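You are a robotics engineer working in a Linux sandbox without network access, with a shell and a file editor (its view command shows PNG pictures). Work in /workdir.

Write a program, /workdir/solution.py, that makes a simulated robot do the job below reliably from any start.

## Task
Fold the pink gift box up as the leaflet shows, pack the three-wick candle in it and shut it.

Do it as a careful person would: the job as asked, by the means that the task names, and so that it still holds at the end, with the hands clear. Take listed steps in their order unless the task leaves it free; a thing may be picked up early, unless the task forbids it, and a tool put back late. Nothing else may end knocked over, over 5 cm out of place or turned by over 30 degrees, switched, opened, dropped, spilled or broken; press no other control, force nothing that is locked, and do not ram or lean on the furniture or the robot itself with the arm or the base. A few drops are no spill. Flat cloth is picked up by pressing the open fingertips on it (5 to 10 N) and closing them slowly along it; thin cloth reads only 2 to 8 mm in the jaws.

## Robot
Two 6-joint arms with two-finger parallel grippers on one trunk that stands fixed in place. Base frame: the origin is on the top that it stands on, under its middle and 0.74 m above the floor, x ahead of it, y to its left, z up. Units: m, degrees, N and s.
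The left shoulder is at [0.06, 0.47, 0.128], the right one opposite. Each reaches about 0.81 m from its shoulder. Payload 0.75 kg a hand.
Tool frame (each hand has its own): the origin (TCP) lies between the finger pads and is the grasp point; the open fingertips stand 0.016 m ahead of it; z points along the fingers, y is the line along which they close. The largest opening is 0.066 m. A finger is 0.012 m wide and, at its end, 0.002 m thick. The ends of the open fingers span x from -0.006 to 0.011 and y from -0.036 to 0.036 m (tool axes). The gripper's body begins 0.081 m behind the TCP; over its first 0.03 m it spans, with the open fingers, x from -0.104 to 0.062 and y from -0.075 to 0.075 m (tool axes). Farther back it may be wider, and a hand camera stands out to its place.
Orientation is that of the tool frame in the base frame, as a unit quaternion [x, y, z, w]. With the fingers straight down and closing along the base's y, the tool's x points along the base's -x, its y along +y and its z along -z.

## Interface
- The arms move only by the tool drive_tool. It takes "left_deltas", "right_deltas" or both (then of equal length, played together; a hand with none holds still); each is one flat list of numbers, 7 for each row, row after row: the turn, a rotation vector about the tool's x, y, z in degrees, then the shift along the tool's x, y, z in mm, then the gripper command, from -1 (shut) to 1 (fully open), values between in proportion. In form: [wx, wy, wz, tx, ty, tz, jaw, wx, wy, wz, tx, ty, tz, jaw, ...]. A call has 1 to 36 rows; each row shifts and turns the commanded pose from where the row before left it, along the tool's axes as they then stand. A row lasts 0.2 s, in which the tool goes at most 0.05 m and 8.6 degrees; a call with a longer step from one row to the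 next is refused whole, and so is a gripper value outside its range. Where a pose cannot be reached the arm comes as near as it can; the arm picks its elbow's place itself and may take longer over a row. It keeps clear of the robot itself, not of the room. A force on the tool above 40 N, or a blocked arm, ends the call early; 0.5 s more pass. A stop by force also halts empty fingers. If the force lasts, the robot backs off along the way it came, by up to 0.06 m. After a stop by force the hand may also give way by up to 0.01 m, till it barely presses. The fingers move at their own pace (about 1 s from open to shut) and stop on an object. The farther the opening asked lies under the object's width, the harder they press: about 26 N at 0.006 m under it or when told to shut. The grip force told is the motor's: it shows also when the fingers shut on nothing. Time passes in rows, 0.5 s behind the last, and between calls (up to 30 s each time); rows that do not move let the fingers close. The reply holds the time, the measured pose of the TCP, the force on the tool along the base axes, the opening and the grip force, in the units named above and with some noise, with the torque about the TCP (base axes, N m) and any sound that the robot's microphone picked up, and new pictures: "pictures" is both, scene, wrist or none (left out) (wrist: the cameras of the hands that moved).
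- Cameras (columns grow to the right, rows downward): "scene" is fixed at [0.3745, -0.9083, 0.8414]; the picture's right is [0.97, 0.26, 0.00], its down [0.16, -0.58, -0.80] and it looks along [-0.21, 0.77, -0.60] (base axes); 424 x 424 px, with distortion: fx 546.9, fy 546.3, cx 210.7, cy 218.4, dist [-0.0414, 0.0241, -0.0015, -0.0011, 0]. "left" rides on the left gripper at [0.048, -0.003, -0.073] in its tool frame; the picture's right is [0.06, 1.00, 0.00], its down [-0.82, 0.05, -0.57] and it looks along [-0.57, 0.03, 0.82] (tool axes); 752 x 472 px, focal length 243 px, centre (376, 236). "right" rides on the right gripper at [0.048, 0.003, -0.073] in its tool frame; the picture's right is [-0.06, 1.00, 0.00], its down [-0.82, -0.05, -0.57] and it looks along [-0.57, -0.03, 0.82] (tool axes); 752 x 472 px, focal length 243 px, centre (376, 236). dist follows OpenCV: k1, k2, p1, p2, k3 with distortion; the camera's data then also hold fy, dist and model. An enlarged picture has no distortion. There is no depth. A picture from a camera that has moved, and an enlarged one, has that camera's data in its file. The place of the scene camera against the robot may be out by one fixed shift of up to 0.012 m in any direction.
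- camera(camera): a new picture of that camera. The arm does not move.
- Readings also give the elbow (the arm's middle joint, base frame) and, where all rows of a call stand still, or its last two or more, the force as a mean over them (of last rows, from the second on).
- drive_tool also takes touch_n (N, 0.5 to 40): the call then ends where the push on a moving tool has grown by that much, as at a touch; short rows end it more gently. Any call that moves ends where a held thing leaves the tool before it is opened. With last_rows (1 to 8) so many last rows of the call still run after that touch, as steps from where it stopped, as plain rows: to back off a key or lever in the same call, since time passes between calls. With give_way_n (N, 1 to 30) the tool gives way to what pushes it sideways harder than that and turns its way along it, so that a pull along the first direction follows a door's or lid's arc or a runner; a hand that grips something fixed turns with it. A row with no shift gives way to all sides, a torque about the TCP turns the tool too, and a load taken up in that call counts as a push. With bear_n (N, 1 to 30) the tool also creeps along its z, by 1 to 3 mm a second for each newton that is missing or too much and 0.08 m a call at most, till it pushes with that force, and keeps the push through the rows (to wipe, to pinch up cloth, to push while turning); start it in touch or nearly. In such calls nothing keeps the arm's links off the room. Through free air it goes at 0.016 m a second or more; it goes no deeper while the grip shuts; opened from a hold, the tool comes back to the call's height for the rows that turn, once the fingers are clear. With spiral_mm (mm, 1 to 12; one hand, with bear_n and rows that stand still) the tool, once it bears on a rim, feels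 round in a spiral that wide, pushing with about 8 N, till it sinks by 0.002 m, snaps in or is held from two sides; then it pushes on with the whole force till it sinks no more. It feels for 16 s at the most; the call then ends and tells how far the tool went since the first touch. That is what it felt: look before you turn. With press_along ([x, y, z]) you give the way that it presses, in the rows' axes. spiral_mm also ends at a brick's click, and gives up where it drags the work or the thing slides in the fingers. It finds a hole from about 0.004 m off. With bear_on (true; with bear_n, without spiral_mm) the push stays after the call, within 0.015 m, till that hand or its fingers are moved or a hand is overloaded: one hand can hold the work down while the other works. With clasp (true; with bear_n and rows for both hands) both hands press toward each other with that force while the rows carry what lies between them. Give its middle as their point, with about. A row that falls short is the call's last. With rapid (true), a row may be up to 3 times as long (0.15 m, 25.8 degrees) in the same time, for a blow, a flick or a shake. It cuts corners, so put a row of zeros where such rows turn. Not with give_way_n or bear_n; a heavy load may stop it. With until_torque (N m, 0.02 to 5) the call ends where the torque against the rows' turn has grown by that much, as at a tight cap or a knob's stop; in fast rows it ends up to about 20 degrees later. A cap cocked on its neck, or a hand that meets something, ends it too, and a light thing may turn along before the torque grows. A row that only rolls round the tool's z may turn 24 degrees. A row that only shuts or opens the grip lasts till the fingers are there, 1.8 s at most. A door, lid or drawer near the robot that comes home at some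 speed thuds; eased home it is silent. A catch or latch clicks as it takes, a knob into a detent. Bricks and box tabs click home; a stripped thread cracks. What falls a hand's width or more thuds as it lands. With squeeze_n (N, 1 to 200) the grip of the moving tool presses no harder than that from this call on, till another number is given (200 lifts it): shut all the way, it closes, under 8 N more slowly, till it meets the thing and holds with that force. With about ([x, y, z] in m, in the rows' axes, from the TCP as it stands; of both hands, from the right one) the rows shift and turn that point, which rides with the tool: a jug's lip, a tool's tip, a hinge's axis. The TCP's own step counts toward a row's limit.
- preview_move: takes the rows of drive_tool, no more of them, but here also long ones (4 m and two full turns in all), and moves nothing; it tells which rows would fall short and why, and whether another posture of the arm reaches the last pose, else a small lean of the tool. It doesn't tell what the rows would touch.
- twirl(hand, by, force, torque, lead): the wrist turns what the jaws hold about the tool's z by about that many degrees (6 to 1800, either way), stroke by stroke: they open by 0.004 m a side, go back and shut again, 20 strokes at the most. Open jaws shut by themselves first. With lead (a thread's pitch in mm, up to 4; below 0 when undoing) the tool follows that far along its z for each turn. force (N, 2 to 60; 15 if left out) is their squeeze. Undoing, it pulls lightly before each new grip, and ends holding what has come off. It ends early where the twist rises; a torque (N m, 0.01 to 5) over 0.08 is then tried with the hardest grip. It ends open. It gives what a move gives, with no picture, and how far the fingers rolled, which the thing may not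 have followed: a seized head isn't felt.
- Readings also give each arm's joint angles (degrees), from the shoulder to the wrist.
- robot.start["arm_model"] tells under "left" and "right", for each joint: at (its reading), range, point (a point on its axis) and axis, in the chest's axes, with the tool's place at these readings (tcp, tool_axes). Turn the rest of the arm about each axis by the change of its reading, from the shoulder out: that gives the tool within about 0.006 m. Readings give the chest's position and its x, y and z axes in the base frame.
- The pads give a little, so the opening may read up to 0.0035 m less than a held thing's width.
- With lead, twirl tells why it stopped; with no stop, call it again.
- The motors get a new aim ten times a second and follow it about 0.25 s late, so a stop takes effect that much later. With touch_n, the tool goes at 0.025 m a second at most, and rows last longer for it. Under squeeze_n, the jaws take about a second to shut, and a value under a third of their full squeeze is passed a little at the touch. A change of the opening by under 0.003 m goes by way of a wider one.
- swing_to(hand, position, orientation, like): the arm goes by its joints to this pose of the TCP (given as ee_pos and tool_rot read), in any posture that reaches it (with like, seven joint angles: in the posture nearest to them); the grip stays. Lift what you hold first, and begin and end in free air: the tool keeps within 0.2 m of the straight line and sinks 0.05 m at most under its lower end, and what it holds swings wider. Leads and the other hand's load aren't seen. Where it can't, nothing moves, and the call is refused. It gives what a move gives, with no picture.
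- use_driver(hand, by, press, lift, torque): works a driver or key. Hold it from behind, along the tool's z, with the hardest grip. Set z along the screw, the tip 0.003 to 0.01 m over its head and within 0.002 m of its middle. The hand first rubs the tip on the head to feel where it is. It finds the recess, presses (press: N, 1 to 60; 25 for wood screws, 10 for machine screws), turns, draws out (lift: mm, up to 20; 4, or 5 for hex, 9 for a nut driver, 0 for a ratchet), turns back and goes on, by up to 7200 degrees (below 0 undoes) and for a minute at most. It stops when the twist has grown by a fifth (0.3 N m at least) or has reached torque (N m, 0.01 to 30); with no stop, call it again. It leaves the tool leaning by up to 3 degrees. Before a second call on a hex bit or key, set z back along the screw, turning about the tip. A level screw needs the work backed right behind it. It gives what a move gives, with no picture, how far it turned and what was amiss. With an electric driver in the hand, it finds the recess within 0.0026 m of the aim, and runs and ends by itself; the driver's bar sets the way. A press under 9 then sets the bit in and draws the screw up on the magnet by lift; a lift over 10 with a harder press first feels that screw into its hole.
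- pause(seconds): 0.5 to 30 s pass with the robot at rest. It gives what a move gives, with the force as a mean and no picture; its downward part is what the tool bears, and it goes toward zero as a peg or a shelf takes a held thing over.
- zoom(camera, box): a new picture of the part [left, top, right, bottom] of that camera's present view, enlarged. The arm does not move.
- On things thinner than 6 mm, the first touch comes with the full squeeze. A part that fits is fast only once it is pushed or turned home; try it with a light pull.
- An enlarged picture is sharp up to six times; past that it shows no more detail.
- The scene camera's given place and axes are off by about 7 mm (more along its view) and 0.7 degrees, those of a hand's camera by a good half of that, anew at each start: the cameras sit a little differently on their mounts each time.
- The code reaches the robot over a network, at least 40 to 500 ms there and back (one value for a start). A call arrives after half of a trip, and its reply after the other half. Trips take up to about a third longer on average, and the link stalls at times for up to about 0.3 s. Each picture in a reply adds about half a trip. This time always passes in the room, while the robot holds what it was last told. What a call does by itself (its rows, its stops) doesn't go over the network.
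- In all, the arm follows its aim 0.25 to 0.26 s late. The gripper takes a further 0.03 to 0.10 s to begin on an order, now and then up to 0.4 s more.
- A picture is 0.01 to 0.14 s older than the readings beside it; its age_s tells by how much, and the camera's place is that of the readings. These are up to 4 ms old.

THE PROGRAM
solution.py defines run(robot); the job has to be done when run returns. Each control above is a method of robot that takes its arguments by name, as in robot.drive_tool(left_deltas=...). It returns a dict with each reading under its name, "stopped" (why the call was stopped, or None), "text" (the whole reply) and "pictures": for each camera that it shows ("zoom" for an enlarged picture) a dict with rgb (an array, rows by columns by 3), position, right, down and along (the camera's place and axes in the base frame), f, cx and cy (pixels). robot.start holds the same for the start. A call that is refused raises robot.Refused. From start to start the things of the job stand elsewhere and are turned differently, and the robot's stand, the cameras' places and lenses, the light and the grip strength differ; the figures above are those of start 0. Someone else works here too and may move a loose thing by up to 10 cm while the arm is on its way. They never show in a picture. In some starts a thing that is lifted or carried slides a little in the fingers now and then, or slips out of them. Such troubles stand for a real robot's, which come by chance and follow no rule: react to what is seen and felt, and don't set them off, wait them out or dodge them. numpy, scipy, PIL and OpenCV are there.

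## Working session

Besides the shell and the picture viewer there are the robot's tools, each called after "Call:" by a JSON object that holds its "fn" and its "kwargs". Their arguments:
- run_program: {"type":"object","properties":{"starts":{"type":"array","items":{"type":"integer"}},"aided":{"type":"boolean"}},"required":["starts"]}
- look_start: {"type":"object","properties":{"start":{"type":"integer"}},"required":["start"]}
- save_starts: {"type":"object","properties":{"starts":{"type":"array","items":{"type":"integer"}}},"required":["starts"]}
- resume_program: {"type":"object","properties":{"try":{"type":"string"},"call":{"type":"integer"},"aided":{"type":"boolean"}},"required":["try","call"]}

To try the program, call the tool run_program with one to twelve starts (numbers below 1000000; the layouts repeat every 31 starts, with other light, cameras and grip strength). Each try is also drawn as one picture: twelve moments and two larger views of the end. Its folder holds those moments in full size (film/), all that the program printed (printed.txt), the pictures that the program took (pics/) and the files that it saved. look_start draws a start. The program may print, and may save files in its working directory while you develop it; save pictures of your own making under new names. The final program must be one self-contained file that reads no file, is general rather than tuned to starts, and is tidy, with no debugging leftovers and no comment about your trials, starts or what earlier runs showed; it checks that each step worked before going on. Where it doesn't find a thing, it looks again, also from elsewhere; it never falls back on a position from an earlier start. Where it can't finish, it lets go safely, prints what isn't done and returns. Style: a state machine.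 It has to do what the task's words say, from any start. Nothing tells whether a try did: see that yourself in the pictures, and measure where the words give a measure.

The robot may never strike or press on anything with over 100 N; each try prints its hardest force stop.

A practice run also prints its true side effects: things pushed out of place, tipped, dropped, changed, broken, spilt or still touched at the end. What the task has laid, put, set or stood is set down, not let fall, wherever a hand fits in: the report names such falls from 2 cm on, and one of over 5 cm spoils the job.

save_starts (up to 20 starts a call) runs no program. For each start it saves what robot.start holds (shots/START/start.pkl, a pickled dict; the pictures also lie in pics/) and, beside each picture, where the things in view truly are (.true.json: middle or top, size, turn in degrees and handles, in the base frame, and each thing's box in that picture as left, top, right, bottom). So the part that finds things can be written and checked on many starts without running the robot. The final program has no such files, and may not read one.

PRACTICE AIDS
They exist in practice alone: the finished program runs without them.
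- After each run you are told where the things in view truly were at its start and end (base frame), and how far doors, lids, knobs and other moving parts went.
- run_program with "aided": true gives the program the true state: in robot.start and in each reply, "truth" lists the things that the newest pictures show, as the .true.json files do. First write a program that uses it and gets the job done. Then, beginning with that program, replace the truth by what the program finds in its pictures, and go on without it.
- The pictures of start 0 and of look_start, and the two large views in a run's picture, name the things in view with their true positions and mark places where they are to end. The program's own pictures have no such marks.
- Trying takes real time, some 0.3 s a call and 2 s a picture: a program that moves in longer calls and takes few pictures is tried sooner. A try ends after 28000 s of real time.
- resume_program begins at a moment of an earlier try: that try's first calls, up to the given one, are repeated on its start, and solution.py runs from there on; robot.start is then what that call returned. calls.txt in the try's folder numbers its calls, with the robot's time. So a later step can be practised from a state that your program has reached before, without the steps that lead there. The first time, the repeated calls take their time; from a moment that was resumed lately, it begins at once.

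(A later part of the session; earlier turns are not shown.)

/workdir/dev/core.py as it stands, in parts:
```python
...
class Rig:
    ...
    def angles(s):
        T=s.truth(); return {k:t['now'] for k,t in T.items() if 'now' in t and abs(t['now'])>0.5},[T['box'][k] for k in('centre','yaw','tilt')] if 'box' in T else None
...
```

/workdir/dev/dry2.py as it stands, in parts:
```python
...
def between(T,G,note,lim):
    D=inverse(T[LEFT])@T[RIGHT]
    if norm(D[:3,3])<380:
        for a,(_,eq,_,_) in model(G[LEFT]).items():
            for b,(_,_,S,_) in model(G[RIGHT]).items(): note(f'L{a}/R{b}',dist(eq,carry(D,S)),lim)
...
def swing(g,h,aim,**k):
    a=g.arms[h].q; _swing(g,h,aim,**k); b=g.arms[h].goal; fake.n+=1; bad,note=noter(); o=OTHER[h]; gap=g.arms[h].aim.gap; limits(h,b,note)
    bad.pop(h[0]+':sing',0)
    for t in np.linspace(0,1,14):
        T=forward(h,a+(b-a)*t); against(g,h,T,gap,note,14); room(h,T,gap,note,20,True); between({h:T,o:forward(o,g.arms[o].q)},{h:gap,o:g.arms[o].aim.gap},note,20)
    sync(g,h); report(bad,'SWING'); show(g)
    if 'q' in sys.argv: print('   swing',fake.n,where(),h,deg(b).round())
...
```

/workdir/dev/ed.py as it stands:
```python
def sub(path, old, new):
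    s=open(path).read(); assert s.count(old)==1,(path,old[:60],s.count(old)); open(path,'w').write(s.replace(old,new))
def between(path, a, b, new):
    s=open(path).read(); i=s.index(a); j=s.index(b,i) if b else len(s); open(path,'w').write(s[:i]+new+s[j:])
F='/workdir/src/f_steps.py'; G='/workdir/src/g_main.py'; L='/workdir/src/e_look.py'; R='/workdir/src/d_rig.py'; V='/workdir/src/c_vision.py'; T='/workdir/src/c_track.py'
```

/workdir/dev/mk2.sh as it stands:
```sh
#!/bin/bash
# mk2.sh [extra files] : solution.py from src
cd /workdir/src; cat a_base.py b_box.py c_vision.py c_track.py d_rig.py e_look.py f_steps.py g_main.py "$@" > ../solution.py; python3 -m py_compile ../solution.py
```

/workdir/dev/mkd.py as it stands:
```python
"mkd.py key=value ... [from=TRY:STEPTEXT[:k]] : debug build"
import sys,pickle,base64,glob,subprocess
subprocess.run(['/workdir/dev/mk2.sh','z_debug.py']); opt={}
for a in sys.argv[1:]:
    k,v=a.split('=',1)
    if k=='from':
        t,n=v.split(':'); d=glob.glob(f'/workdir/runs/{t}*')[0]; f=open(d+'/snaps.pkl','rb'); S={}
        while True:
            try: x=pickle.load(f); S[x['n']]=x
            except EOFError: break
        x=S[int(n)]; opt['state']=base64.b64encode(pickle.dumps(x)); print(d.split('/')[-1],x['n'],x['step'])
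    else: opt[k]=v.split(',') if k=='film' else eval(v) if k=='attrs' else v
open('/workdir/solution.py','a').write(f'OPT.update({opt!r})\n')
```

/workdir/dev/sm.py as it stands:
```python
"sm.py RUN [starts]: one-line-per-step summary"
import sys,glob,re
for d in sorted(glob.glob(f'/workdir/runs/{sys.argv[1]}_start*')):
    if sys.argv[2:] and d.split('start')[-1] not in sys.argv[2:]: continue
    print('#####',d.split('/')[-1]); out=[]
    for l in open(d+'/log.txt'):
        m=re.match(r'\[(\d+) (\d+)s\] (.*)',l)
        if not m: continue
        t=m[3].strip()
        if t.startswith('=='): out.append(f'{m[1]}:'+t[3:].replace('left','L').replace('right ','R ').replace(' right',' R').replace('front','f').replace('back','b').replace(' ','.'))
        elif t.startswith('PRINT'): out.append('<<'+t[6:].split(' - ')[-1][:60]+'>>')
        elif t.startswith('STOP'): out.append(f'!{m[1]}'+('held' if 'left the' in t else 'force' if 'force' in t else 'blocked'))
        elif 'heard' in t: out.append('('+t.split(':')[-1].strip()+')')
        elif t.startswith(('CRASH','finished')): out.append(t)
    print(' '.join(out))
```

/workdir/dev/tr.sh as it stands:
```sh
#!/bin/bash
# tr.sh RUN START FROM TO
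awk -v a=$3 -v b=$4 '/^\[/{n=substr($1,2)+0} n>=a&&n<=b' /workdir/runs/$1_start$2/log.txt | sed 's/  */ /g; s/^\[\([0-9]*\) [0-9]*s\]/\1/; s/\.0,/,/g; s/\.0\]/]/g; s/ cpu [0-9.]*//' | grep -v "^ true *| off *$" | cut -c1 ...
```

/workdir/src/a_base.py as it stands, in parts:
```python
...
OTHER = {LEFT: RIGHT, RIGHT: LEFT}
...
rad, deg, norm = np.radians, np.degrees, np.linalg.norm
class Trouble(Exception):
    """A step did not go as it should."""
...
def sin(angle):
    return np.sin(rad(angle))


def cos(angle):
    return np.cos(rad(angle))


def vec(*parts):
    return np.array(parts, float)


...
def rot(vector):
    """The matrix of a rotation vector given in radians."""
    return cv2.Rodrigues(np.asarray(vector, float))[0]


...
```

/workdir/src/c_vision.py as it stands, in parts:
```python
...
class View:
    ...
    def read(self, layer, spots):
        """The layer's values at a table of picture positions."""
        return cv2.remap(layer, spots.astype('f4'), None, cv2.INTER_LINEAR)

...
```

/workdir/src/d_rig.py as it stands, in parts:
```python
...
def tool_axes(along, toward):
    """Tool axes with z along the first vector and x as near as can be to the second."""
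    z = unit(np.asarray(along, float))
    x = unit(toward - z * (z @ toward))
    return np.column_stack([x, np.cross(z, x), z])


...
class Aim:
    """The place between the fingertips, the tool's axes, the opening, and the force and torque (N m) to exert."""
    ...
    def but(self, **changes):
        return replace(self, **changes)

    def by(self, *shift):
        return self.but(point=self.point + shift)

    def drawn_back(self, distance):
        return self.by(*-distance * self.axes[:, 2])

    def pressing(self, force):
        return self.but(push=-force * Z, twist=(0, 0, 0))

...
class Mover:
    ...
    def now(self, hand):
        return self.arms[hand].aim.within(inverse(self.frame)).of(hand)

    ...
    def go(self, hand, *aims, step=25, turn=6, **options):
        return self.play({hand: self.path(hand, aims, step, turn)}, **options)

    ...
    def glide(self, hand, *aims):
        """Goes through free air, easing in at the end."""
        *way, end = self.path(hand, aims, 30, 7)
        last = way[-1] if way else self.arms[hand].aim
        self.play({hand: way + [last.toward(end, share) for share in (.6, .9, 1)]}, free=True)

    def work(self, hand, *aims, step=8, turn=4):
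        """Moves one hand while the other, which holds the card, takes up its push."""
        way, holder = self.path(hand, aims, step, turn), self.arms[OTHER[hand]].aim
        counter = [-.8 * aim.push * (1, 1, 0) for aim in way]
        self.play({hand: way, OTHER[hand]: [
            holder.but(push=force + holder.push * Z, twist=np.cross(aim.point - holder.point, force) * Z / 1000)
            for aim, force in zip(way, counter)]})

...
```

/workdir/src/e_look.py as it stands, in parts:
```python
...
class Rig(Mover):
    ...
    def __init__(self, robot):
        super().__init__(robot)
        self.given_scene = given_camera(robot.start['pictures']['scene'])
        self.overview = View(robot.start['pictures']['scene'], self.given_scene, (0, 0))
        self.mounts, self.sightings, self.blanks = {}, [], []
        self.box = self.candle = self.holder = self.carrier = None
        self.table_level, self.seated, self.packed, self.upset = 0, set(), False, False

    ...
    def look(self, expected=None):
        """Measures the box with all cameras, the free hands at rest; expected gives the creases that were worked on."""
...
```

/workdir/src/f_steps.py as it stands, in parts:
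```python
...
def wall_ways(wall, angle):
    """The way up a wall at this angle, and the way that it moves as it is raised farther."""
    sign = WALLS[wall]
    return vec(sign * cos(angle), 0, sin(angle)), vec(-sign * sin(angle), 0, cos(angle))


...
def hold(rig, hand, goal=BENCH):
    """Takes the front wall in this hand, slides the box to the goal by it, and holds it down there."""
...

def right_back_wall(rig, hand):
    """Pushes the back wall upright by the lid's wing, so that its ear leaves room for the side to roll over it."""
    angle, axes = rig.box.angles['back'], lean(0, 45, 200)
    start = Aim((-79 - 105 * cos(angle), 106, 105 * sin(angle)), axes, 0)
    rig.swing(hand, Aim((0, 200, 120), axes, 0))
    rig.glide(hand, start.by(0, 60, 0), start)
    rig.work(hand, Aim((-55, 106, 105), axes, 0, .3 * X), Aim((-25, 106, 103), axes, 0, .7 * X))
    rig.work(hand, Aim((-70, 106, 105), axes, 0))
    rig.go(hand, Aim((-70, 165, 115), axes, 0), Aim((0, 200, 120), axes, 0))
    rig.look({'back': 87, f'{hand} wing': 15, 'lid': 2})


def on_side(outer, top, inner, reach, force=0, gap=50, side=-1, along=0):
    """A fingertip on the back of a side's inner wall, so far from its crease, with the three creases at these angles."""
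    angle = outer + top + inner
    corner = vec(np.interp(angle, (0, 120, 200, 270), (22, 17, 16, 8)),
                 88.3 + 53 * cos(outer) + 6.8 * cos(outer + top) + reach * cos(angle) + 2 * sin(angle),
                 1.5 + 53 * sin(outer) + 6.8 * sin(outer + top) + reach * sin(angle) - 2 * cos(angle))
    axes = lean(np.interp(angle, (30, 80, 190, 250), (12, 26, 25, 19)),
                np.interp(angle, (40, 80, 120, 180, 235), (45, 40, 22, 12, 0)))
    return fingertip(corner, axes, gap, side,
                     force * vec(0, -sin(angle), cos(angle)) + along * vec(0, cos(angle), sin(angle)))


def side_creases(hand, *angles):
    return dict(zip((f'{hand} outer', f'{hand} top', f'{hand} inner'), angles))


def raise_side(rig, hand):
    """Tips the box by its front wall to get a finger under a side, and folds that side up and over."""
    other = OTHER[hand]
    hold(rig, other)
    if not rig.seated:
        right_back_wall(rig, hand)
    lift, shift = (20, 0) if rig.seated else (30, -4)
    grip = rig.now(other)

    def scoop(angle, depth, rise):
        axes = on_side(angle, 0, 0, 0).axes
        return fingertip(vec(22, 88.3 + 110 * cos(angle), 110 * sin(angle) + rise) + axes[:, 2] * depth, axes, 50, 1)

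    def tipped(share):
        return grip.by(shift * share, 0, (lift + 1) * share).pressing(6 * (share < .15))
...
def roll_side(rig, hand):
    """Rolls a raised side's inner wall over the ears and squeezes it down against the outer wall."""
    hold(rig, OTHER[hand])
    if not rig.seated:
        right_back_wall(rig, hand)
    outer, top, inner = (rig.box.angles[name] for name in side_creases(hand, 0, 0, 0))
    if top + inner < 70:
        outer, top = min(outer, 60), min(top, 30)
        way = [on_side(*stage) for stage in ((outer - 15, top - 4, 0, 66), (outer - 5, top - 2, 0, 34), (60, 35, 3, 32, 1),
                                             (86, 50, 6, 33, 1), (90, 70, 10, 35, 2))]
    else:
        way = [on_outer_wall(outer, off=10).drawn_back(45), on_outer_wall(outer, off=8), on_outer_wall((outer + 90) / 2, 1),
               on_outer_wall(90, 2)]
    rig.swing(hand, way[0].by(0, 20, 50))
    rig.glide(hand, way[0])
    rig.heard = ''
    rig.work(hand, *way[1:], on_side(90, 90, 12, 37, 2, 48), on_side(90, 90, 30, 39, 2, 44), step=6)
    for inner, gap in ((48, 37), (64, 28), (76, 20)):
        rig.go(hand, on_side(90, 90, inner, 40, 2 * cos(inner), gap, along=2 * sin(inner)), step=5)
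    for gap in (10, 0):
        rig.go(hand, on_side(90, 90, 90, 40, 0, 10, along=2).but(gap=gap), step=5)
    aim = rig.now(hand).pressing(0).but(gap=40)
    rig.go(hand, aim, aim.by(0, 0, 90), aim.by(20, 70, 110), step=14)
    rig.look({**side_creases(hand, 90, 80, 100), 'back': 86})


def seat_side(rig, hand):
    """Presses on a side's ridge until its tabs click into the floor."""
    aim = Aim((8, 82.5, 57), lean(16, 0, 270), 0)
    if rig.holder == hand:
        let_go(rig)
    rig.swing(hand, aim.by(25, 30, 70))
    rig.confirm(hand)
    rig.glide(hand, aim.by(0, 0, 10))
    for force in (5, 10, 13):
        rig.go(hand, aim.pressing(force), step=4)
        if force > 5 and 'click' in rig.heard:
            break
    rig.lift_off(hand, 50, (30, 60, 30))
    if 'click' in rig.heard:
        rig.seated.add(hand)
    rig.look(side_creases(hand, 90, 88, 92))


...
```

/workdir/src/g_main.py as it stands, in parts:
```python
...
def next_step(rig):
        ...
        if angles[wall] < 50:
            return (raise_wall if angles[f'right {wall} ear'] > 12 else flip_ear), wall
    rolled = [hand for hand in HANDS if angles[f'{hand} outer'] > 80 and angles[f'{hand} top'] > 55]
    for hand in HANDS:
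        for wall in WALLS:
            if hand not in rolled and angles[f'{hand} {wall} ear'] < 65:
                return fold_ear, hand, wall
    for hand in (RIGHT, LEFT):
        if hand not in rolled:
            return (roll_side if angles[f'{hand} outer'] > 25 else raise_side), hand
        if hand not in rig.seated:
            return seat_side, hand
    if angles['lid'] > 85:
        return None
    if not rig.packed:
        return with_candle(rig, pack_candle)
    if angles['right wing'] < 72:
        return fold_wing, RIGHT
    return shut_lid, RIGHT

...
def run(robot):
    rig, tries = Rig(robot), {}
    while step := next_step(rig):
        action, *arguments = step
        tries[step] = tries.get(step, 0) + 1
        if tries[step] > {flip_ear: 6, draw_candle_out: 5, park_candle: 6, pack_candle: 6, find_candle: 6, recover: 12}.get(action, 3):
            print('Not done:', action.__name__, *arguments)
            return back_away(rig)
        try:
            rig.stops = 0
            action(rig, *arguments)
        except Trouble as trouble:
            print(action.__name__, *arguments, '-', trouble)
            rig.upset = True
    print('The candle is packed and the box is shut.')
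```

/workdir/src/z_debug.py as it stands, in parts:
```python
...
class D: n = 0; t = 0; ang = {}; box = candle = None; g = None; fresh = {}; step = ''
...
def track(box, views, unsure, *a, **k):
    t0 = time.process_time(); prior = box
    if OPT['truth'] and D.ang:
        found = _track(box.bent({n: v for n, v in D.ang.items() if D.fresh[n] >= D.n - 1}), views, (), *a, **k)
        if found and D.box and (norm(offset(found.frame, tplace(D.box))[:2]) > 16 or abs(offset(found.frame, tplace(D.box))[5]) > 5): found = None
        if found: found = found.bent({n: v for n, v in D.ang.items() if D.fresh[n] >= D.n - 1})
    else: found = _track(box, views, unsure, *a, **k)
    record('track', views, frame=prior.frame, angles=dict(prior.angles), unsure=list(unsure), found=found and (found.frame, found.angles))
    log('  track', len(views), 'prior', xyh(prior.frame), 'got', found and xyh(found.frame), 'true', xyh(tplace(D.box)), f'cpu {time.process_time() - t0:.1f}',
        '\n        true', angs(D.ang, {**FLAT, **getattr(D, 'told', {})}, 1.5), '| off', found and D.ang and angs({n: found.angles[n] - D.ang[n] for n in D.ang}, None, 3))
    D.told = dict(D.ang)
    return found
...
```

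```bash
cd /workdir; cat > /tmp/e.py <<'E'
exec(open('/workdir/dev/ed.py').read())
between(F,"def right_back_wall","def on_side",'''def right_back_wall(rig, hand):
    """Pulls the back wall upright by its ear, so that the ear leaves room for the side to roll over it."""
    hold(rig, OTHER[hand])

    def by_ear(wall, ear, gap, force=0):
        up, onward = wall_ways('back', wall)
        along = Y * cos(ear) + onward * sin(ear)
        return Aim(vec(-54, 85, 1.5) + 33 * up + 27 * along, tool_axes(-up * cos(33) - along * sin(33), -along), gap,
                   force * onward)

    wall, ear = rig.box.angles['back'], rig.box.angles[f'{hand} back ear']
    astride = by_ear(wall, ear, 26)
    rig.swing(hand, astride.drawn_back(80).by(20, 30, 0))
    rig.glide(hand, astride.drawn_back(45), astride)
    rig.go(hand, astride.but(gap=0), step=20)
    if rig.arms[hand].opening < .8:
        raise Trouble('the ear of the back wall is not between the fingers')
    rig.work(hand, by_ear((wall + 90) / 2, 91, 0, 1), by_ear(94, 91, 0, 2), step=4, turn=3)
    loose = by_ear(92, 86, 24)
    rig.go(hand, loose, loose.drawn_back(50), loose.drawn_back(70).by(10, 60, 10), step=14)
    rig.look({'back': 88, f'{hand} back ear': 84})


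''')
s=open(F).read(); s=s.replace("    if not rig.seated:\n        right_back_wall(rig, hand)\n",""); open(F,'w').write(s)
sub(G,'''        if hand not in rolled:
            return (roll''','''        if not rolled and angles['back'] < 84:
            return right_back_wall, hand
        if hand not in rolled:
            return (roll''')
sub(G,"flip_ear: 6,","flip_ear: 6, right_back_wall: 5,")
E
python3 /tmp/e.py; dev/mk2.sh;  python3 dev/dry2.py 29 | grep -E "right_back|calls"; sed -i 's/^    g.heard=.click./    g.heard="click"/' dev/dry2.py; cat dev/dry_extra.py; python3 dev/mkd.py truth=1 from=068_start29:207; sed -n 205,209p runs/068_start29/calls.txt | cut -c1-100
```

```text
calls 261 time 774
_dco=draw_candle_out
def draw_candle_out(rig):
    away=W_.candle[:2,3]-SHOULDER[LEFT][:2]; _dco(rig); W_.candle=nudged(W_.candle,np.r_[unit(away)*(205-norm(away)),0,0,0,0]); rig.candle=W_.candle
068_start29 207 raise_side right
205 442.7 s swing_to
206 444.2 s drive_tool
207 444.9 s zoom
208 447.1 s swing_to
209 449.7 s drive_tool
```

Call:
{"fn": "resume_program", "kwargs": {"try": "068_start29", "call": 207, "aided": true}}

```text
start 29: the program ran to its end; ended at 764 s after 153 calls; force stops 3, the hardest at 44 N; side effects: none; picture: runs/069_start29/film.png
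truly, at the start (base frame, m): pink gift box middle [0.222, -0.014, 0.002], turned 89.0 degrees; three-wick candle middle [0.108, 0.269, 0.017], turned 28.0 degrees; pink gift box inside top [0.218, -0.014, 0.003], turned 89.0 degrees; pink gift box left front ear middle [0.3, -0.123, 0.002], turned to -0.0 degrees (shut 90.0, open 0.0); pink gift box front wall middle [0.302, -0.014, 0.002], turned to 0.0 degrees (shut 90.0, open 0.0); pink gift box left outer wall middle [0.22, -0.129, 0.002], turned to -0.0 degrees (shut 90.0, open 0.0); pink gift box left wall top middle [0.22, -0.158, 0.002], turned to 0.0 degrees (shut 90.0, open 0.0); pink gift box right front ear middle [0.302, 0.094, 0.002], turned to -0.0 degrees (shut 90.0, open 0.0); pink gift box left inner wall middle [0.22, -0.188, 0.002], turned to 0.0 degrees (shut 90.0, open 0.0); pink gift box left back ear middle [0.141, -0.121, 0.002], turned to 0.0 degrees (shut 90.0, open 0.0); pink gift box right outer wall middle [0.223, 0.101, 0.002], turned to -0.0 degrees (shut 90.0, open 0.0); pink gift box back wall middle [0.141, -0.013, 0.002], turned to -0.0 degrees (shut 90.0, open 0.0); pink gift box right inner wall middle [0.223, 0.161, 0.002], turned to 0.0 degrees (shut 90.0, open 0.0); pink gift box right wall top middle [0.223, 0.131, 0.002], turned to 0.0 degrees (shut 90.0, open 0.0); pink gift box right back ear middle [0.143, 0.096, 0.002], turned to 0.0 degrees (shut 90.0, open 0.0); pink gift box left lid wing middle [0.06, -0.108, 0.002], turned to 0.0 degrees (shut 90.0, open 0.0)
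truly, at the end (base frame, m): pink gift box middle [0.222, -0.003, 0.002], turned 90.0 degrees; three-wick candle middle [0.04, 0.253, 0.017], turned 29.0 degrees; pink gift box inside top [0.218, -0.003, 0.003], turned 90.0 degrees; pink gift box left lid wing middle [0.165, -0.1, 0.108], turned to 0.6 degrees (shut 90.0, open 0.0); pink gift box right lid wing middle [0.165, 0.093, 0.108], turned to 0.1 degrees (shut 90.0, open 0.0); pink gift box left wall top middle [0.222, -0.089, 0.055], turned to 89.1 degrees (shut 90.0, open 0.0); pink gift box right wall top middle [0.222, 0.082, 0.055], turned to 76.9 degrees (shut 90.0, open 0.0); pink gift box left outer wall middle [0.222, -0.092, 0.028], turned to 89.4 degrees (shut 90.0, open 0.0); pink gift box left inner wall middle [0.222, -0.085, 0.029], turned to 90.1 degrees (shut 90.0, open 0.0); pink gift box right front ear middle [0.253, 0.082, 0.027], turned to 89.5 degrees (shut 90.0, open 0.0); pink gift box right outer wall middle [0.222, 0.085, 0.028], turned to 89.6 degrees (shut 90.0, open 0.0); pink gift box left back ear middle [0.191, -0.088, 0.027], turned to 89.4 degrees (shut 90.0, open 0.0); pink gift box right inner wall middle [0.222, 0.078, 0.03], turned to 102.1 degrees (shut 90.0, open 0.0); pink gift box tuck flap middle [0.163, -0.003, 0.182], turned to -0.0 degrees (shut 90.0, open 0.0); pink gift box lid middle [0.165, -0.003, 0.107], turned to 0.3 degrees (shut 90.0, open 0.0); pink gift box front wall middle [0.276, -0.003, 0.028], turned to 90.0 degrees (shut 90.0, open 0.0)
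truly, parts that move: pink gift box left front ear turns from 90 (shut) to 0 (open) degrees: -0 at the start, -25.9 to 165.8 on the way, 89.5 at the end; pink gift box front wall turns from 90 (shut) to 0 (open) degrees: 0 at the start, 0 to 137.5 on the way, 90 at the end; pink gift box left outer wall turns from 90 (shut) to 0 (open) degrees: -0 at the start, -0.1 to 90.5 on the way, 89.4 at the end; pink gift box left wall top turns from 90 (shut) to 0 (open) degrees: 0 at the start, 0 to 98.8 on the way, 89.1 at the end; pink gift box right front ear turns from 90 (shut) to 0 (open) degrees: -0 at the start, -1.8 to 160.9 on the way, 89.5 at the end; pink gift box left inner wall turns from 90 (shut) to 0 (open) degrees: 0 at the start, -0.1 to 106.3 on the way, 90.1 at the end; pink gift box left back ear turns from 90 (shut) to 0 (open) degrees: 0 at the start, -39 to 154.8 on the way, 89.4 at the end; pink gift box right outer wall turns from 90 (shut) to 0 (open) degrees: -0 at the start, -0.1 to 90.5 on the way, 89.6 at the end
```

```bash
cd /workdir; python3 dev/sm.py 069; dev/tr.sh 069 29 207 275 140 | grep -E "==|\. .*=|STOP|heard|PRINT" | grep -v "^ true"
```

```text
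##### 069_start29
207:right_b_wall.R 215:raise_side.R 226:right_b_wall.R 234:roll_side.R 246:seat_side.R (click, click) 256:raise_side.L 277:roll_side.L 289:seat_side.L 300:seat_side.L 311:seat_side.L 322:roll_side.L !327force !328force !329force <<stopped in row 9 (left hand): the force on the tool passed i>> 329:recover 337:roll_side.L !352held 357:seat_side.L <<Not done: seat_side left>> finished Rfear=90 fro=90 Rout=89 Rtop=89 Lfear=90 Rinn=90 Rbear=89 Lout=90 bac=88 Linn=102 Ltop=77 Lbear=90
207 == right_back_wall right
211 . right_back_wall:1179 fro=93 Rbear=89 bac=91 box[228, 0, 1] | l g2 e[3,2,1] F[5,4,12] | r g2 e[6,2,-1] F[-15,-12,2]
212 . right_back_wall:1181 Rbear=79 bac=89 box[226, 1, 0] | r g24 e[1,0,-5] F[10,11,-1]
215 == raise_side right
218 . raise_side:1218 fro=76 bac=86 box[216, -2, -1] | l g2 e[-3,0,-4] F[-1,0,-7]
220 . raise_side:1221 fro=89 Rout=23 Rtop=8 Rinn=7 box[221, 0, -1] | l g2 e[-1,1,2] F[2,-6,16] | r g50 e[2,0,-2] F[1,0,-10]
221 . raise_side:1222 Rfear=90 Rout=90 Rtop=52 Rinn=13 Rbear=90 bac=82 | l g2 e[-1,0,1] F[0,0,14] | r g40 e[2,-1,-2] F[-8,-13,0]
222 . raise_side:1224 Rfear=86 Rout=47 Rtop=25 Rinn=2 Rbear=79 | l g2 e[-1,0,1] F[-2,0,15] | r g40 e[0,0,0] F[9,7,-2]
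226 == right_back_wall right
228 . right_back_wall:1175 Rout=43 | r g26 e[1,0,0] F[2,1,4]
229 . right_back_wall:1176 Rout=37 Rbear=77 bac=80 | r g2 e[-1,-1,-3] F[-1,1,4]
230 . right_back_wall:1179 fro=91 Rbear=89 bac=91 box[224, -2, 1] | l g2 e[-1,0,1] F[7,-4,14] | r g2 e[4,2,-1] F[-15,-12,3]
231 . right_back_wall:1181 Rbear=83 bac=89 box[222, -1, 0] | r g24 e[1,0,-5] F[10,10,-2]
234 == roll_side right
237 . roll_side:1251 Rfear=90 fro=89 Rout=90 Rtop=98 Rinn=25 Rbear=90 bac=86 | l g2 e[-1,1,1] F[0,-2,15] | r g44 e[5,2,-2] F[-5,-6,4]
238 . roll_side:1253 Rinn=39 | r g37 e[3,-1,0] F[-7,-10,1]
239 . roll_side:1253 Rinn=60 | r g28 e[2,0,-3] F[10,15,0]
240 . roll_side:1253 Rtop=94 Rinn=67 | r g22 e[3,-4,0] F[12,19,1]
241 . roll_side:1255 Rtop=70 Rinn=106 | r g11 e[4,-3,2] F[10,18,4]
242 . roll_side:1255 Rtop=75 | r g8 e[4,-2,2] F[4,8,0]
243 . roll_side:1257 Rtop=79 Rinn=100 | r g40 e[1,-1,-5] F[9,12,0]
246 == seat_side right
250 heard: click, click
251 . seat_side:1270 Rtop=90 Rinn=91 | r g0 e[0,1,-2] F[1,7,21]
256 == raise_side left
271 . raise_side:1221 Lout=23 Linn=6 Ltop=8 box[223, -5, -1] | l g50 e[-1,0,-1] F[-1,1,-10] | r g2 e[1,3,2] F[1,1,15]
272 . raise_side:1222 Lfear=90 Lout=90 Linn=13 Ltop=48 Lbear=90 | l g40 e[-1,-1,-2] F[-7,12,0] | r g2 e[1,3,2] F[3,2,20]
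273 . raise_side:1224 Lfear=86 Lout=46 Linn=2 Ltop=22 Lbear=82 | l g40 e[1,1,2] F[9,-8,0] | r g2 e[1,3,2] F[-1,-3,14]
```

```bash
cd /workdir; dev/tr.sh 069 29 277 360 150 | grep -E "==|\. |STOP|heard|PRINT|track|true" | grep -v "roll_side:1258\|seat_side:1275"
```

```text
277 track 3 prior [215.7, -1.1, -0.6] got [215.8, -4.4, -0.4] true [223, -5, -1] 
 true Lfear=86 Lout=46 Linn=2 Ltop=22 Lbear=82 | off Lbear=-5 tuc=-5
277 == roll_side left
279 . roll_side:1249 | l g50 e[1,-1,1] F[2,1,6]
280 . roll_side:1251 Lfear=89 Lout=89 Linn=24 Ltop=99 Lbear=89 | l g44 e[4,4,-2] F[-7,13,2] | r g2 e[1,3,1] F[-3,0,9]
281 . roll_side:1253 Linn=39 | l g37 e[1,0,-2] F[-7,10,1]
282 . roll_side:1253 Linn=56 | l g28 e[2,0,-1] F[7,-12,0]
283 . roll_side:1253 Linn=63 | l g22 e[3,-2,1] F[11,-19,1]
284 . roll_side:1255 Linn=97 Ltop=74 | l g14 e[4,-3,4] F[9,-17,5]
285 . roll_side:1255 Linn=111 Ltop=69 | l g8 e[4,-1,3] F[8,-13,5]
286 . roll_side:1257 Linn=109 | l g40 e[1,-3,0] F[7,-11,0]
289 track 3 prior [215.8, -4.4, -0.4] got [215.8, -6.5, -0.2] true [223, -5, -1] 
 true Lfear=90 Lout=90 Linn=108 Ltop=70 Lbear=90 | off Lbear=-13 tuc=-5
289 == seat_side left
291 . seat_side:1267 | l g66 e[0,2,-4] F[-5,8,-4]
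291 track 1 prior [215.8, -6.5, -0.2] got [216.3, -7.4, 0] true [223, -5, -1] 
 true | off tuc=-5
292 . seat_side:1268 | l g0 e[0,0,-2] F[2,-2,5]
293 . seat_side:1270 | l g0 e[1,2,-1] F[5,-7,17]
294 . seat_side:1270 | l g0 e[1,2,-1] F[-1,0,22]
295 . seat_side:1270 | l g0 e[0,2,-1] F[-2,-2,24]
296 . seat_side:1273 | l g0 e[0,0,-5] F[-2,1,-8]
297 . seat_side:1273 | l g0 e[-1,-1,-1] F[8,-11,2]
299 . seat_side:1276 | l g66 e[0,0,-2] F[5,-4,0] | r g2 e[2,4,1] F[-1,1,14]
300 track 3 prior [215.8, -6.5, -0.2] got [216.3, -6.7, -0.1] true [223, -6, -1] 
 true | off Lbear=-14 tuc=-5
300 == seat_side left
302 . seat_side:1267 | l g66 e[0,1,-2] F[-6,9,-5]
302 track 1 prior [216.3, -6.7, -0.1] got [216.5, -7.7, 0.1] true [223, -6, -1] 
 true | off tuc=-5
303 . seat_side:1268 | l g0 e[1,0,1] F[2,-4,5]
304 . seat_side:1270 | l g0 e[1,2,-1] F[2,-3,12]
305 . seat_side:1270 | l g0 e[1,2,-1] F[1,-3,18]
306 . seat_side:1270 | l g0 e[1,2,-1] F[2,-8,24]
307 . seat_side:1273 | l g0 e[-1,1,-6] F[-2,2,-8]
308 . seat_side:1273 | l g0 e[1,-2,-7] F[8,-12,0]
310 . seat_side:1276 | l g44 e[0,0,-2] F[7,-5,2] | r g2 e[2,4,2] F[-1,0,14]
311 track 3 prior [216.3, -6.7, -0.1] got [216.4, -7.5, 0] true [224, -6, -1] 
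 true | off Lbear=-14 tuc=-4
311 == seat_side left
313 . seat_side:1267 | l g66 e[0,1,-3] F[-3,5,-3]
313 track 1 prior [216.4, -7.5, 0] got [216.6, -8.1, 0.1] true [224, -6, -1] 
 true | off tuc=-4
314 . seat_side:1268 Lfear=87 Lout=56 Linn=64 Ltop=54 Lbear=84 | l g0 e[0,0,0] F[2,-2,5]
315 . seat_side:1270 Lout=50 Ltop=56 | l g0 e[0,2,-2] F[5,-8,12]
316 . seat_side:1270 Linn=70 Ltop=52 | l g0 e[0,2,-3] F[2,-6,18]
317 . seat_side:1270 | l g0 e[0,2,-3] F[2,-11,22]
318 . seat_side:1273 Linn=63 | l g0 e[1,0,-4] F[-2,2,-7]
319 . seat_side:1273 | l g0 e[0,-2,-4] F[7,-12,2]
321 . seat_side:1276 | l g66 e[-1,0,-2] F[3,-5,-2] | r g2 e[2,4,2] F[-1,2,14]
322 track 3 prior [216.4, -7.5, 0] got [216.5, -7.5, 0.2] true [224, -6, -1] 
 true Lfear=86 Lout=51 Linn=63 Ltop=51 Lbear=84 | off Lout=41 Lbear=-8 tuc=-4
322 == roll_side left
324 . roll_side:1249 | l g66 e[0,0,-1] F[3,-2,5]
325 . roll_side:1251 Lout=60 Linn=51 Ltop=67 Lbear=96 | l g44 e[3,-1,21] F[-9,14,22] | r g2 e[2,4,1] F[1,3,17]
326 . roll_side:1253 Lout=62 Lbear=106 | l g38 e[5,-3,29] F[-8,22,30]
327 STOP go stopped in row 2 (left hand): the force on the tool passed its limit at 41 N (the readings are from after the stop); the
327 . roll_side:1253 Lout=66 Lbear=129 | l g28 e[7,-7,35] F[2,-2,5]
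328 STOP go stopped in row 9 (left hand): the force on the tool passed its limit at 42 N (the readings are from after the stop); the
328 . roll_side:1253 Lbear=123 | l g23 e[9,-10,38] F[0,0,-2]
329 STOP go stopped in row 9 (left hand): the force on the tool passed its limit at 44 N (the readings are from after the stop); the
329 . roll_side:1255 Linn=51 Ltop=66 | l g11 e[10,-10,39] F[0,2,4]
329 PRINT roll_side left - stopped in row 9 (left hand): the force on the tool passed its limit at 44 N (the readings are from after the stop); the co
329 == recover
330 . back_away:1639 Lout=58 Linn=55 Ltop=64 Lbear=86 | l g32 e[0,-1,1] F[4,-6,-1]
331 . back_away:1640 Ltop=56 | l g31 e[0,-3,6] F[9,-10,1]
333 . back_away:1639 | r g22 e[1,-2,11] F[4,6,-5]
334 . back_away:1640 Lout=51 | r g22 e[1,-1,13] F[8,5,-2]
336 . recover:1649 | l g66 e[-1,0,-3] F[5,-3,-2] | r g66 e[0,0,-3] F[7,4,-1]
337 track 3 prior [216.5, -7.5, 0.2] got [216.5, -7.1, -0.1] true [224, -7, -1] 
 true Linn=56 Ltop=56 | off 
337 == roll_side left
339 . hold:1109 | r g66 e[-1,3,-3] F[-4,-5,-4]
339 track 1 prior [216.5, -7.1, -0.1] got [217.5, -6, 0.1] true [224, -7, -1] 
340 . hold:1110 | r g44 e[0,-1,2] F[-5,-10,2]
341 . hold:1111 | r g2 e[1,-4,3] F[-6,-10,1]
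342 . hold:1118 box[223, -3, 0] | r g2 e[2,-2,3] F[-7,-11,2]
343 . hold:1119 | r g2 e[2,-2,4] F[7,9,16]
344 . hold:1120 | l g66 e[-1,0,-1] F[3,-2,-1] | r g2 e[2,-2,4] F[8,8,16]
345 track 3 prior [215, 0, 0] got [216.2, -3.2, 0.4] true [223, -3, 0] 
347 . roll_side:1249 | l g66 e[1,0,-1] F[2,0,5]
348 . roll_side:1251 Lfear=89 Lout=81 Linn=76 Ltop=53 Lbear=89 | l g44 e[6,5,-1] F[-7,12,2] | r g2 e[2,-1,4] F[4,6,16]
349 . roll_side:1253 Lout=86 Linn=83 Ltop=60 | l g37 e[3,1,-1] F[-8,13,0]
350 . roll_side:1253 Lout=88 Linn=86 Ltop=73 | l g28 e[1,2,-3] F[7,-10,1]
351 . roll_side:1253 Linn=92 Ltop=78 | l g21 e[1,2,-4] F[10,-15,0]
352 STOP go stopped in row 2 (left hand): the held thing left the tool; the commanded pose is now the measured one
352 . roll_side:1255 Linn=105 Ltop=74 | l g13 e[3,-1,-3] F[0,0,1]
353 . roll_side:1255 Ltop=76 | l g8 e[2,-1,-3] F[9,-13,0]
354 . roll_side:1257 | l g40 e[0,-3,4] F[8,-11,0]
357 track 3 prior [216.2, -3.2, 0.4] got [214.9, -4.8, 0.6] true [222, -3, 0] 
 true Lfear=90 Lout=90 Linn=102 Ltop=77 Lbear=90 | off Lbear=-5
357 == seat_side left
357 PRINT Not done: seat_side left
358 . back_away:1639 | r g22 e[4,-11,19] F[1,2,-6]
359 . back_away:1640 | r g22 e[-1,-2,12] F[8,8,1]
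```

```bash
cd /workdir; cat > /tmp/e.py <<'E'
exec(open('/workdir/dev/ed.py').read())
sub(F,"(45, 40, 22, 12, 0)","(45, 40, 22, 12, 4)")
between(F,"    for gap in (10, 0):\n        rig.go(hand, on_side(90, 90, 90","def seat_side",'''    close_side(rig, hand)


def close_side(rig, hand):
    """Squeezes the side that is between the fingers shut, and rocks the hand inward to draw its tabs into their slots."""
    aim = on_side(90, 90, 90, 40, 0, 10, along=3)
    for gap in (10, 0):
        rig.go(hand, aim.but(gap=gap), step=5)
    rig.go(hand, aim.but(gap=0, axes=rot(X * rad(11)) @ aim.axes).pressing(4), turn=3)
    aim = rig.now(hand).pressing(0).but(gap=40)
    rig.go(hand, aim, aim.by(0, 0, 90), aim.by(20, 70, 110), step=14)
    rig.pressed.discard(hand)
    rig.look({**side_creases(hand, 90, 80, 100), 'back': 86})


def squeeze_side(rig, hand):
    """Squeezes a side again whose tabs have missed their slots."""
    hold(rig, OTHER[hand])
    aim = on_side(90, 90, 90, 40, 0, 10).but(gap=36)
    rig.swing(hand, aim.by(20, 30, 110))
    rig.glide(hand, aim.by(10, 0, 60), aim)
    close_side(rig, hand)


''')
sub(F,'''    if 'click' in rig.heard:
        rig.seated.add(hand)
''','''    (rig.seated if 'click' in rig.heard else rig.pressed).add(hand)
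''')
sub(L,"self.table_level, self.seated, self.packed, self.upset = 0, set(), False, False","self.pressed, self.seated = set(), set()\n        self.table_level, self.packed, self.upset = 0, False, False")
sub(G,"            return seat_side, hand","            return (squeeze_side if hand in rig.pressed else seat_side), hand")
sub(G,"right_back_wall: 5,","right_back_wall: 5, seat_side: 5,")
Z='/workdir/src/z_debug.py'
s=open(Z).read().replace("if D.fresh[n] >= D.n - 1}","if D.fresh[n] >= D.n - 4}"); open(Z,'w').write(s)
E
python3 /tmp/e.py; dev/mk2.sh;  python3 dev/dry2.py 29 | grep -E "_side|calls"; python3 dev/mkd.py truth=1 from=069_start29:277 "attrs={'pressed':set()}"; grep -n "" runs/069_start29/calls.txt | sed -n '1,2p;276,278p'
```

```text
#161 move roll_side:1254 r:rail/right inner=5
#162 move roll_side:1254 r:rail/right inner=-0
#163 move roll_side:1254 r:rail/right inner=-3
#164 move roll_side:1255>close_side:1262 r:rail/right inner=-5
#165 move roll_side:1255>close_side:1262 r:rail/right inner=-5
#166 move roll_side:1255>close_side:1263 r:rail/right inner=6
#195 move roll_side:1254 l:rail/left inner=5
#196 move roll_side:1254 l:rail/left inner=-0
#197 move roll_side:1254 l:rail/left inner=-3
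#198 move roll_side:1255>close_side:1262 l:rail/left inner=-5
#199 move roll_side:1255>close_side:1262 l:rail/left inner=-5
#200 move roll_side:1255>close_side:1263 l:rail/left inner=6
calls 263 time 778
069_start29 277 roll_side left
1:1 2.4 s swing_to
2:2 4.8 s swing_to
276:276 589.7 s drive_tool
277:277 590.3 s zoom
278:278 592.3 s swing_to
```

Call:
{"fn": "resume_program", "kwargs": {"try": "069_start29", "call": 277, "aided": true}}

```text
start 29: the program ran to its end; ended at 760 s after 80 calls; force stops 0; side effects: none; picture: runs/070_start29/film.png
truly, at the start (base frame, m): pink gift box middle [0.222, -0.014, 0.002], turned 89.0 degrees; three-wick candle middle [0.108, 0.269, 0.017], turned 28.0 degrees; pink gift box inside top [0.218, -0.014, 0.003], turned 89.0 degrees; pink gift box left front ear middle [0.3, -0.123, 0.002], turned to -0.0 degrees (shut 90.0, open 0.0); pink gift box front wall middle [0.302, -0.014, 0.002], turned to 0.0 degrees (shut 90.0, open 0.0); pink gift box left outer wall middle [0.22, -0.129, 0.002], turned to -0.0 degrees (shut 90.0, open 0.0); pink gift box left wall top middle [0.22, -0.158, 0.002], turned to 0.0 degrees (shut 90.0, open 0.0); pink gift box right front ear middle [0.302, 0.094, 0.002], turned to -0.0 degrees (shut 90.0, open 0.0); pink gift box left inner wall middle [0.22, -0.188, 0.002], turned to 0.0 degrees (shut 90.0, open 0.0); pink gift box left back ear middle [0.141, -0.121, 0.002], turned to 0.0 degrees (shut 90.0, open 0.0); pink gift box right outer wall middle [0.223, 0.101, 0.002], turned to -0.0 degrees (shut 90.0, open 0.0); pink gift box back wall middle [0.141, -0.013, 0.002], turned to -0.0 degrees (shut 90.0, open 0.0); pink gift box right inner wall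 middle [0.223, 0.161, 0.002], turned to 0.0 degrees (shut 90.0, open 0.0); pink gift box right wall top middle [0.223, 0.131, 0.002], turned to 0.0 degrees (shut 90.0, open 0.0); pink gift box right back ear middle [0.143, 0.096, 0.002], turned to 0.0 degrees (shut 90.0, open 0.0); pink gift box left lid wing middle [0.06, -0.108, 0.002], turned to 0.0 degrees (shut 90.0, open 0.0)
truly, at the end (base frame, m): pink gift box middle [0.226, -0.006, 0.001], turned 93.0 degrees; three-wick candle middle [0.225, -0.011, 0.02], turned 93.0 degrees; pink gift box inside top [0.222, -0.006, 0.003], turned 93.0 degrees; pink gift box left lid wing middle [0.188, -0.104, 0.107], turned to 15.0 degrees (shut 90.0, open 0.0); pink gift box right lid wing middle [0.174, 0.088, 0.108], turned to 0.1 degrees (shut 90.0, open 0.0); pink gift box left wall top middle [0.23, -0.091, 0.055], turned to 89.0 degrees (shut 90.0, open 0.0); pink gift box right wall top middle [0.222, 0.079, 0.054], turned to 90.4 degrees (shut 90.0, open 0.0); pink gift box left outer wall middle [0.231, -0.094, 0.028], turned to 89.5 degrees (shut 90.0, open 0.0); pink gift box right front ear middle [0.252, 0.08, 0.026], turned to 89.5 degrees (shut 90.0, open 0.0); pink gift box right outer wall middle [0.222, 0.082, 0.028], turned to 89.5 degrees (shut 90.0, open 0.0); pink gift box left inner wall middle [0.23, -0.087, 0.029], turned to 90.3 degrees (shut 90.0, open 0.0); pink gift box right inner wall middle [0.223, 0.075, 0.028], turned to 88.9 degrees (shut 90.0, open 0.0); pink gift box tuck flap middle [0.185, -0.008, 0.182], turned to -0.0 degrees (shut 90.0, open 0.0); pink gift box lid middle [0.178, -0.008, 0.107], turned to 3.4 degrees (shut 90.0, open 0.0); pink gift box front wall middle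 [0.28, -0.003, 0.028], turned to 91.0 degrees (shut 90.0, open 0.0); pink gift box back wall middle [0.173, -0.009, 0.028], turned to 91.4 degrees (shut 90.0, open 0.0)
truly, parts that move: pink gift box left front ear turns from 90 (shut) to 0 (open) degrees: -0 at the start, -0 to 90.1 on the way, 89.5 at the end; pink gift box front wall turns from 90 (shut) to 0 (open) degrees: 0 at the start, 0 to 92.5 on the way, 91 at the end; pink gift box left outer wall turns from 90 (shut) to 0 (open) degrees: -0 at the start, -0 to 90.5 on the way, 89.5 at the end; pink gift box left wall top turns from 90 (shut) to 0 (open) degrees: 0 at the start, 0 to 99.2 on the way, 89 at the end; pink gift box right front ear turns from 90 (shut) to 0 (open) degrees: -0 at the start, -0 to 90 on the way, 89.5 at the end; pink gift box left inner wall turns from 90 (shut) to 0 (open) degrees: 0 at the start, -0.1 to 103.8 on the way, 90.3 at the end; pink gift box left back ear turns from 90 (shut) to 0 (open) degrees: 0 at the start, 0 to 90.2 on the way, 89.5 at the end; pink gift box right outer wall turns from 90 (shut) to 0 (open) degrees: -0 at the start, -0 to 90.5 on the way, 89.5 at the end
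```

```bash
cd /workdir; python3 dev/sm.py 070; dev/tr.sh 070 29 277 400 150 | grep -E "==|\. .*=|STOP|heard|PRINT|candle" | grep -v "^ true"
```

```text
##### 070_start29
277:roll_side.L (click, click) 290:seat_side.L 300:pack_candle 325:fold_wing.R <<the box has moved>> 327:recover 332:fold_wing.R <<the box has moved>> 334:recover 339:fold_wing.R 354:fold_wing.R <<Not done: fold_wing right>> finished Rfear=90 fro=91 Rout=90 Rtop=89 Lfear=90 Rinn=90 Rbear=90 Lout=90 bac=91 Linn=89 Ltop=90 Lbear=90 Rwin=15 lid=3
277 == roll_side left
280 . roll_side:1252 Lfear=89 Lout=89 Linn=24 Ltop=98 Lbear=89 | l g44 e[4,4,-1] F[-8,12,4] | r g2 e[1,2,2] F[-2,1,12]
281 . roll_side:1254 Linn=40 | l g38 e[1,0,-2] F[3,-3,6]
282 . roll_side:1254 Linn=58 | l g28 e[2,0,-3] F[10,-15,0]
283 . roll_side:1254 Linn=64 Ltop=96 | l g22 e[3,-3,-1] F[12,-21,0]
284 . close_side:1262 Linn=101 Ltop=72 | l g13 e[4,-4,2] F[9,-14,6]
285 . close_side:1262 Linn=103 Ltop=77 | l g9 e[4,-2,1] F[8,-18,2]
286 heard: click, click
286 . close_side:1263 Linn=98 Ltop=82 | l g9 e[4,-1,0] F[-6,12,4]
287 . close_side:1265 Linn=97 | l g40 e[0,-3,-2] F[8,-12,0]
290 == seat_side left
295 . seat_side:1288 Linn=90 Ltop=90 | l g0 e[0,2,-3] F[0,-3,16]
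300 == pack_candle
304 . take_candle:1374 | l g66 e[0,1,1] F[-2,-1,6]
305 . sight_candle:1343 | l g66 e[0,1,1] F[0,0,7]
305 candle got [29.3, 249.9, -60.3] 33 true ([40, 253, -61], 0.017, 0)
306 . take_candle:1374 | l g66 e[0,-1,3] F[0,-1,6]
307 . sight_candle:1343 | l g66 e[-1,-1,0] F[0,-2,5]
307 candle got [29, 249.8, -60.2] 32 true ([40, 253, -61], 0.017, 0)
308 . take_candle:1381 | l g66 e[-1,-1,-1] F[0,-2,7]
309 . take_candle:1383 | l g51 e[-1,0,-1] F[0,0,11]
310 . take_candle:1384 | l g51 e[-1,0,1] F[1,0,-11]
311 . carry_candle:1402 | l g51 e[0,-1,2] F[0,-1,-11]
312 . carry_candle:1402 | l g51 e[-1,1,-2] F[-7,8,-3]
313 . pack_candle:1475 | l g51 e[0,1,-3] F[-7,10,-5]
314 . pack_candle:1476 | l g51 e[0,3,-8] F[-7,19,-6]
315 . sight_candle:1343 | l g51 e[1,2,-9] F[-7,20,-6]
315 candle got [238.7, -4.9, 0.2] 100 true ([245, -4, -1], 0.085, 8)
316 . pack_candle:1481 | l g51 e[1,1,-8] F[-7,17,-6]
317 . pack_candle:1484 | l g51 e[-1,1,-5] F[2,-5,4]
318 . pack_candle:1485 | l g51 e[-2,0,-1] F[2,-8,13]
319 . pack_candle:1487 fro=86 | l g59 e[-3,0,-2] F[0,-3,0]
320 . pack_candle:1488 | l g59 e[-1,0,-7] F[-8,18,-4]
321 . sight_candle:1343 | l g59 e[-1,0,-6] F[-7,17,-4]
321 candle got [214.3, -11.8, -0.1] 35 true ([223, -10, -1], 0.02, 0)
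322 . pack_candle:1490 | l g59 e[-1,0,-2] F[8,-13,2]
324 . pack_candle:1492 | l g66 e[0,0,-3] F[7,-4,0] | r g66 e[-1,2,-5] F[5,2,-4]
325 == fold_wing right
327 PRINT fold_wing right - the box has moved
327 == recover
332 == fold_wing right
334 PRINT fold_wing right - the box has moved
334 == recover
339 == fold_wing right
349 . overfold_wing:1519 fro=91 bac=92 Rwin=19 lid=7 box[223, -3, -1] | l g2 e[-1,3,-6] F[3,-2,10] | r g13 e[1,0,0] F[-3,-11,1]
350 . leave_wing:1526 lid=11 box[227, -6, 3] | r g43 e[-2,-1,-1] F[1,11,-3]
351 . leave_wing:1528 Rwin=15 lid=3 | r g43 e[-1,-1,2] F[-7,-4,-2]
354 == fold_wing right
354 PRINT Not done: fold_wing right
```

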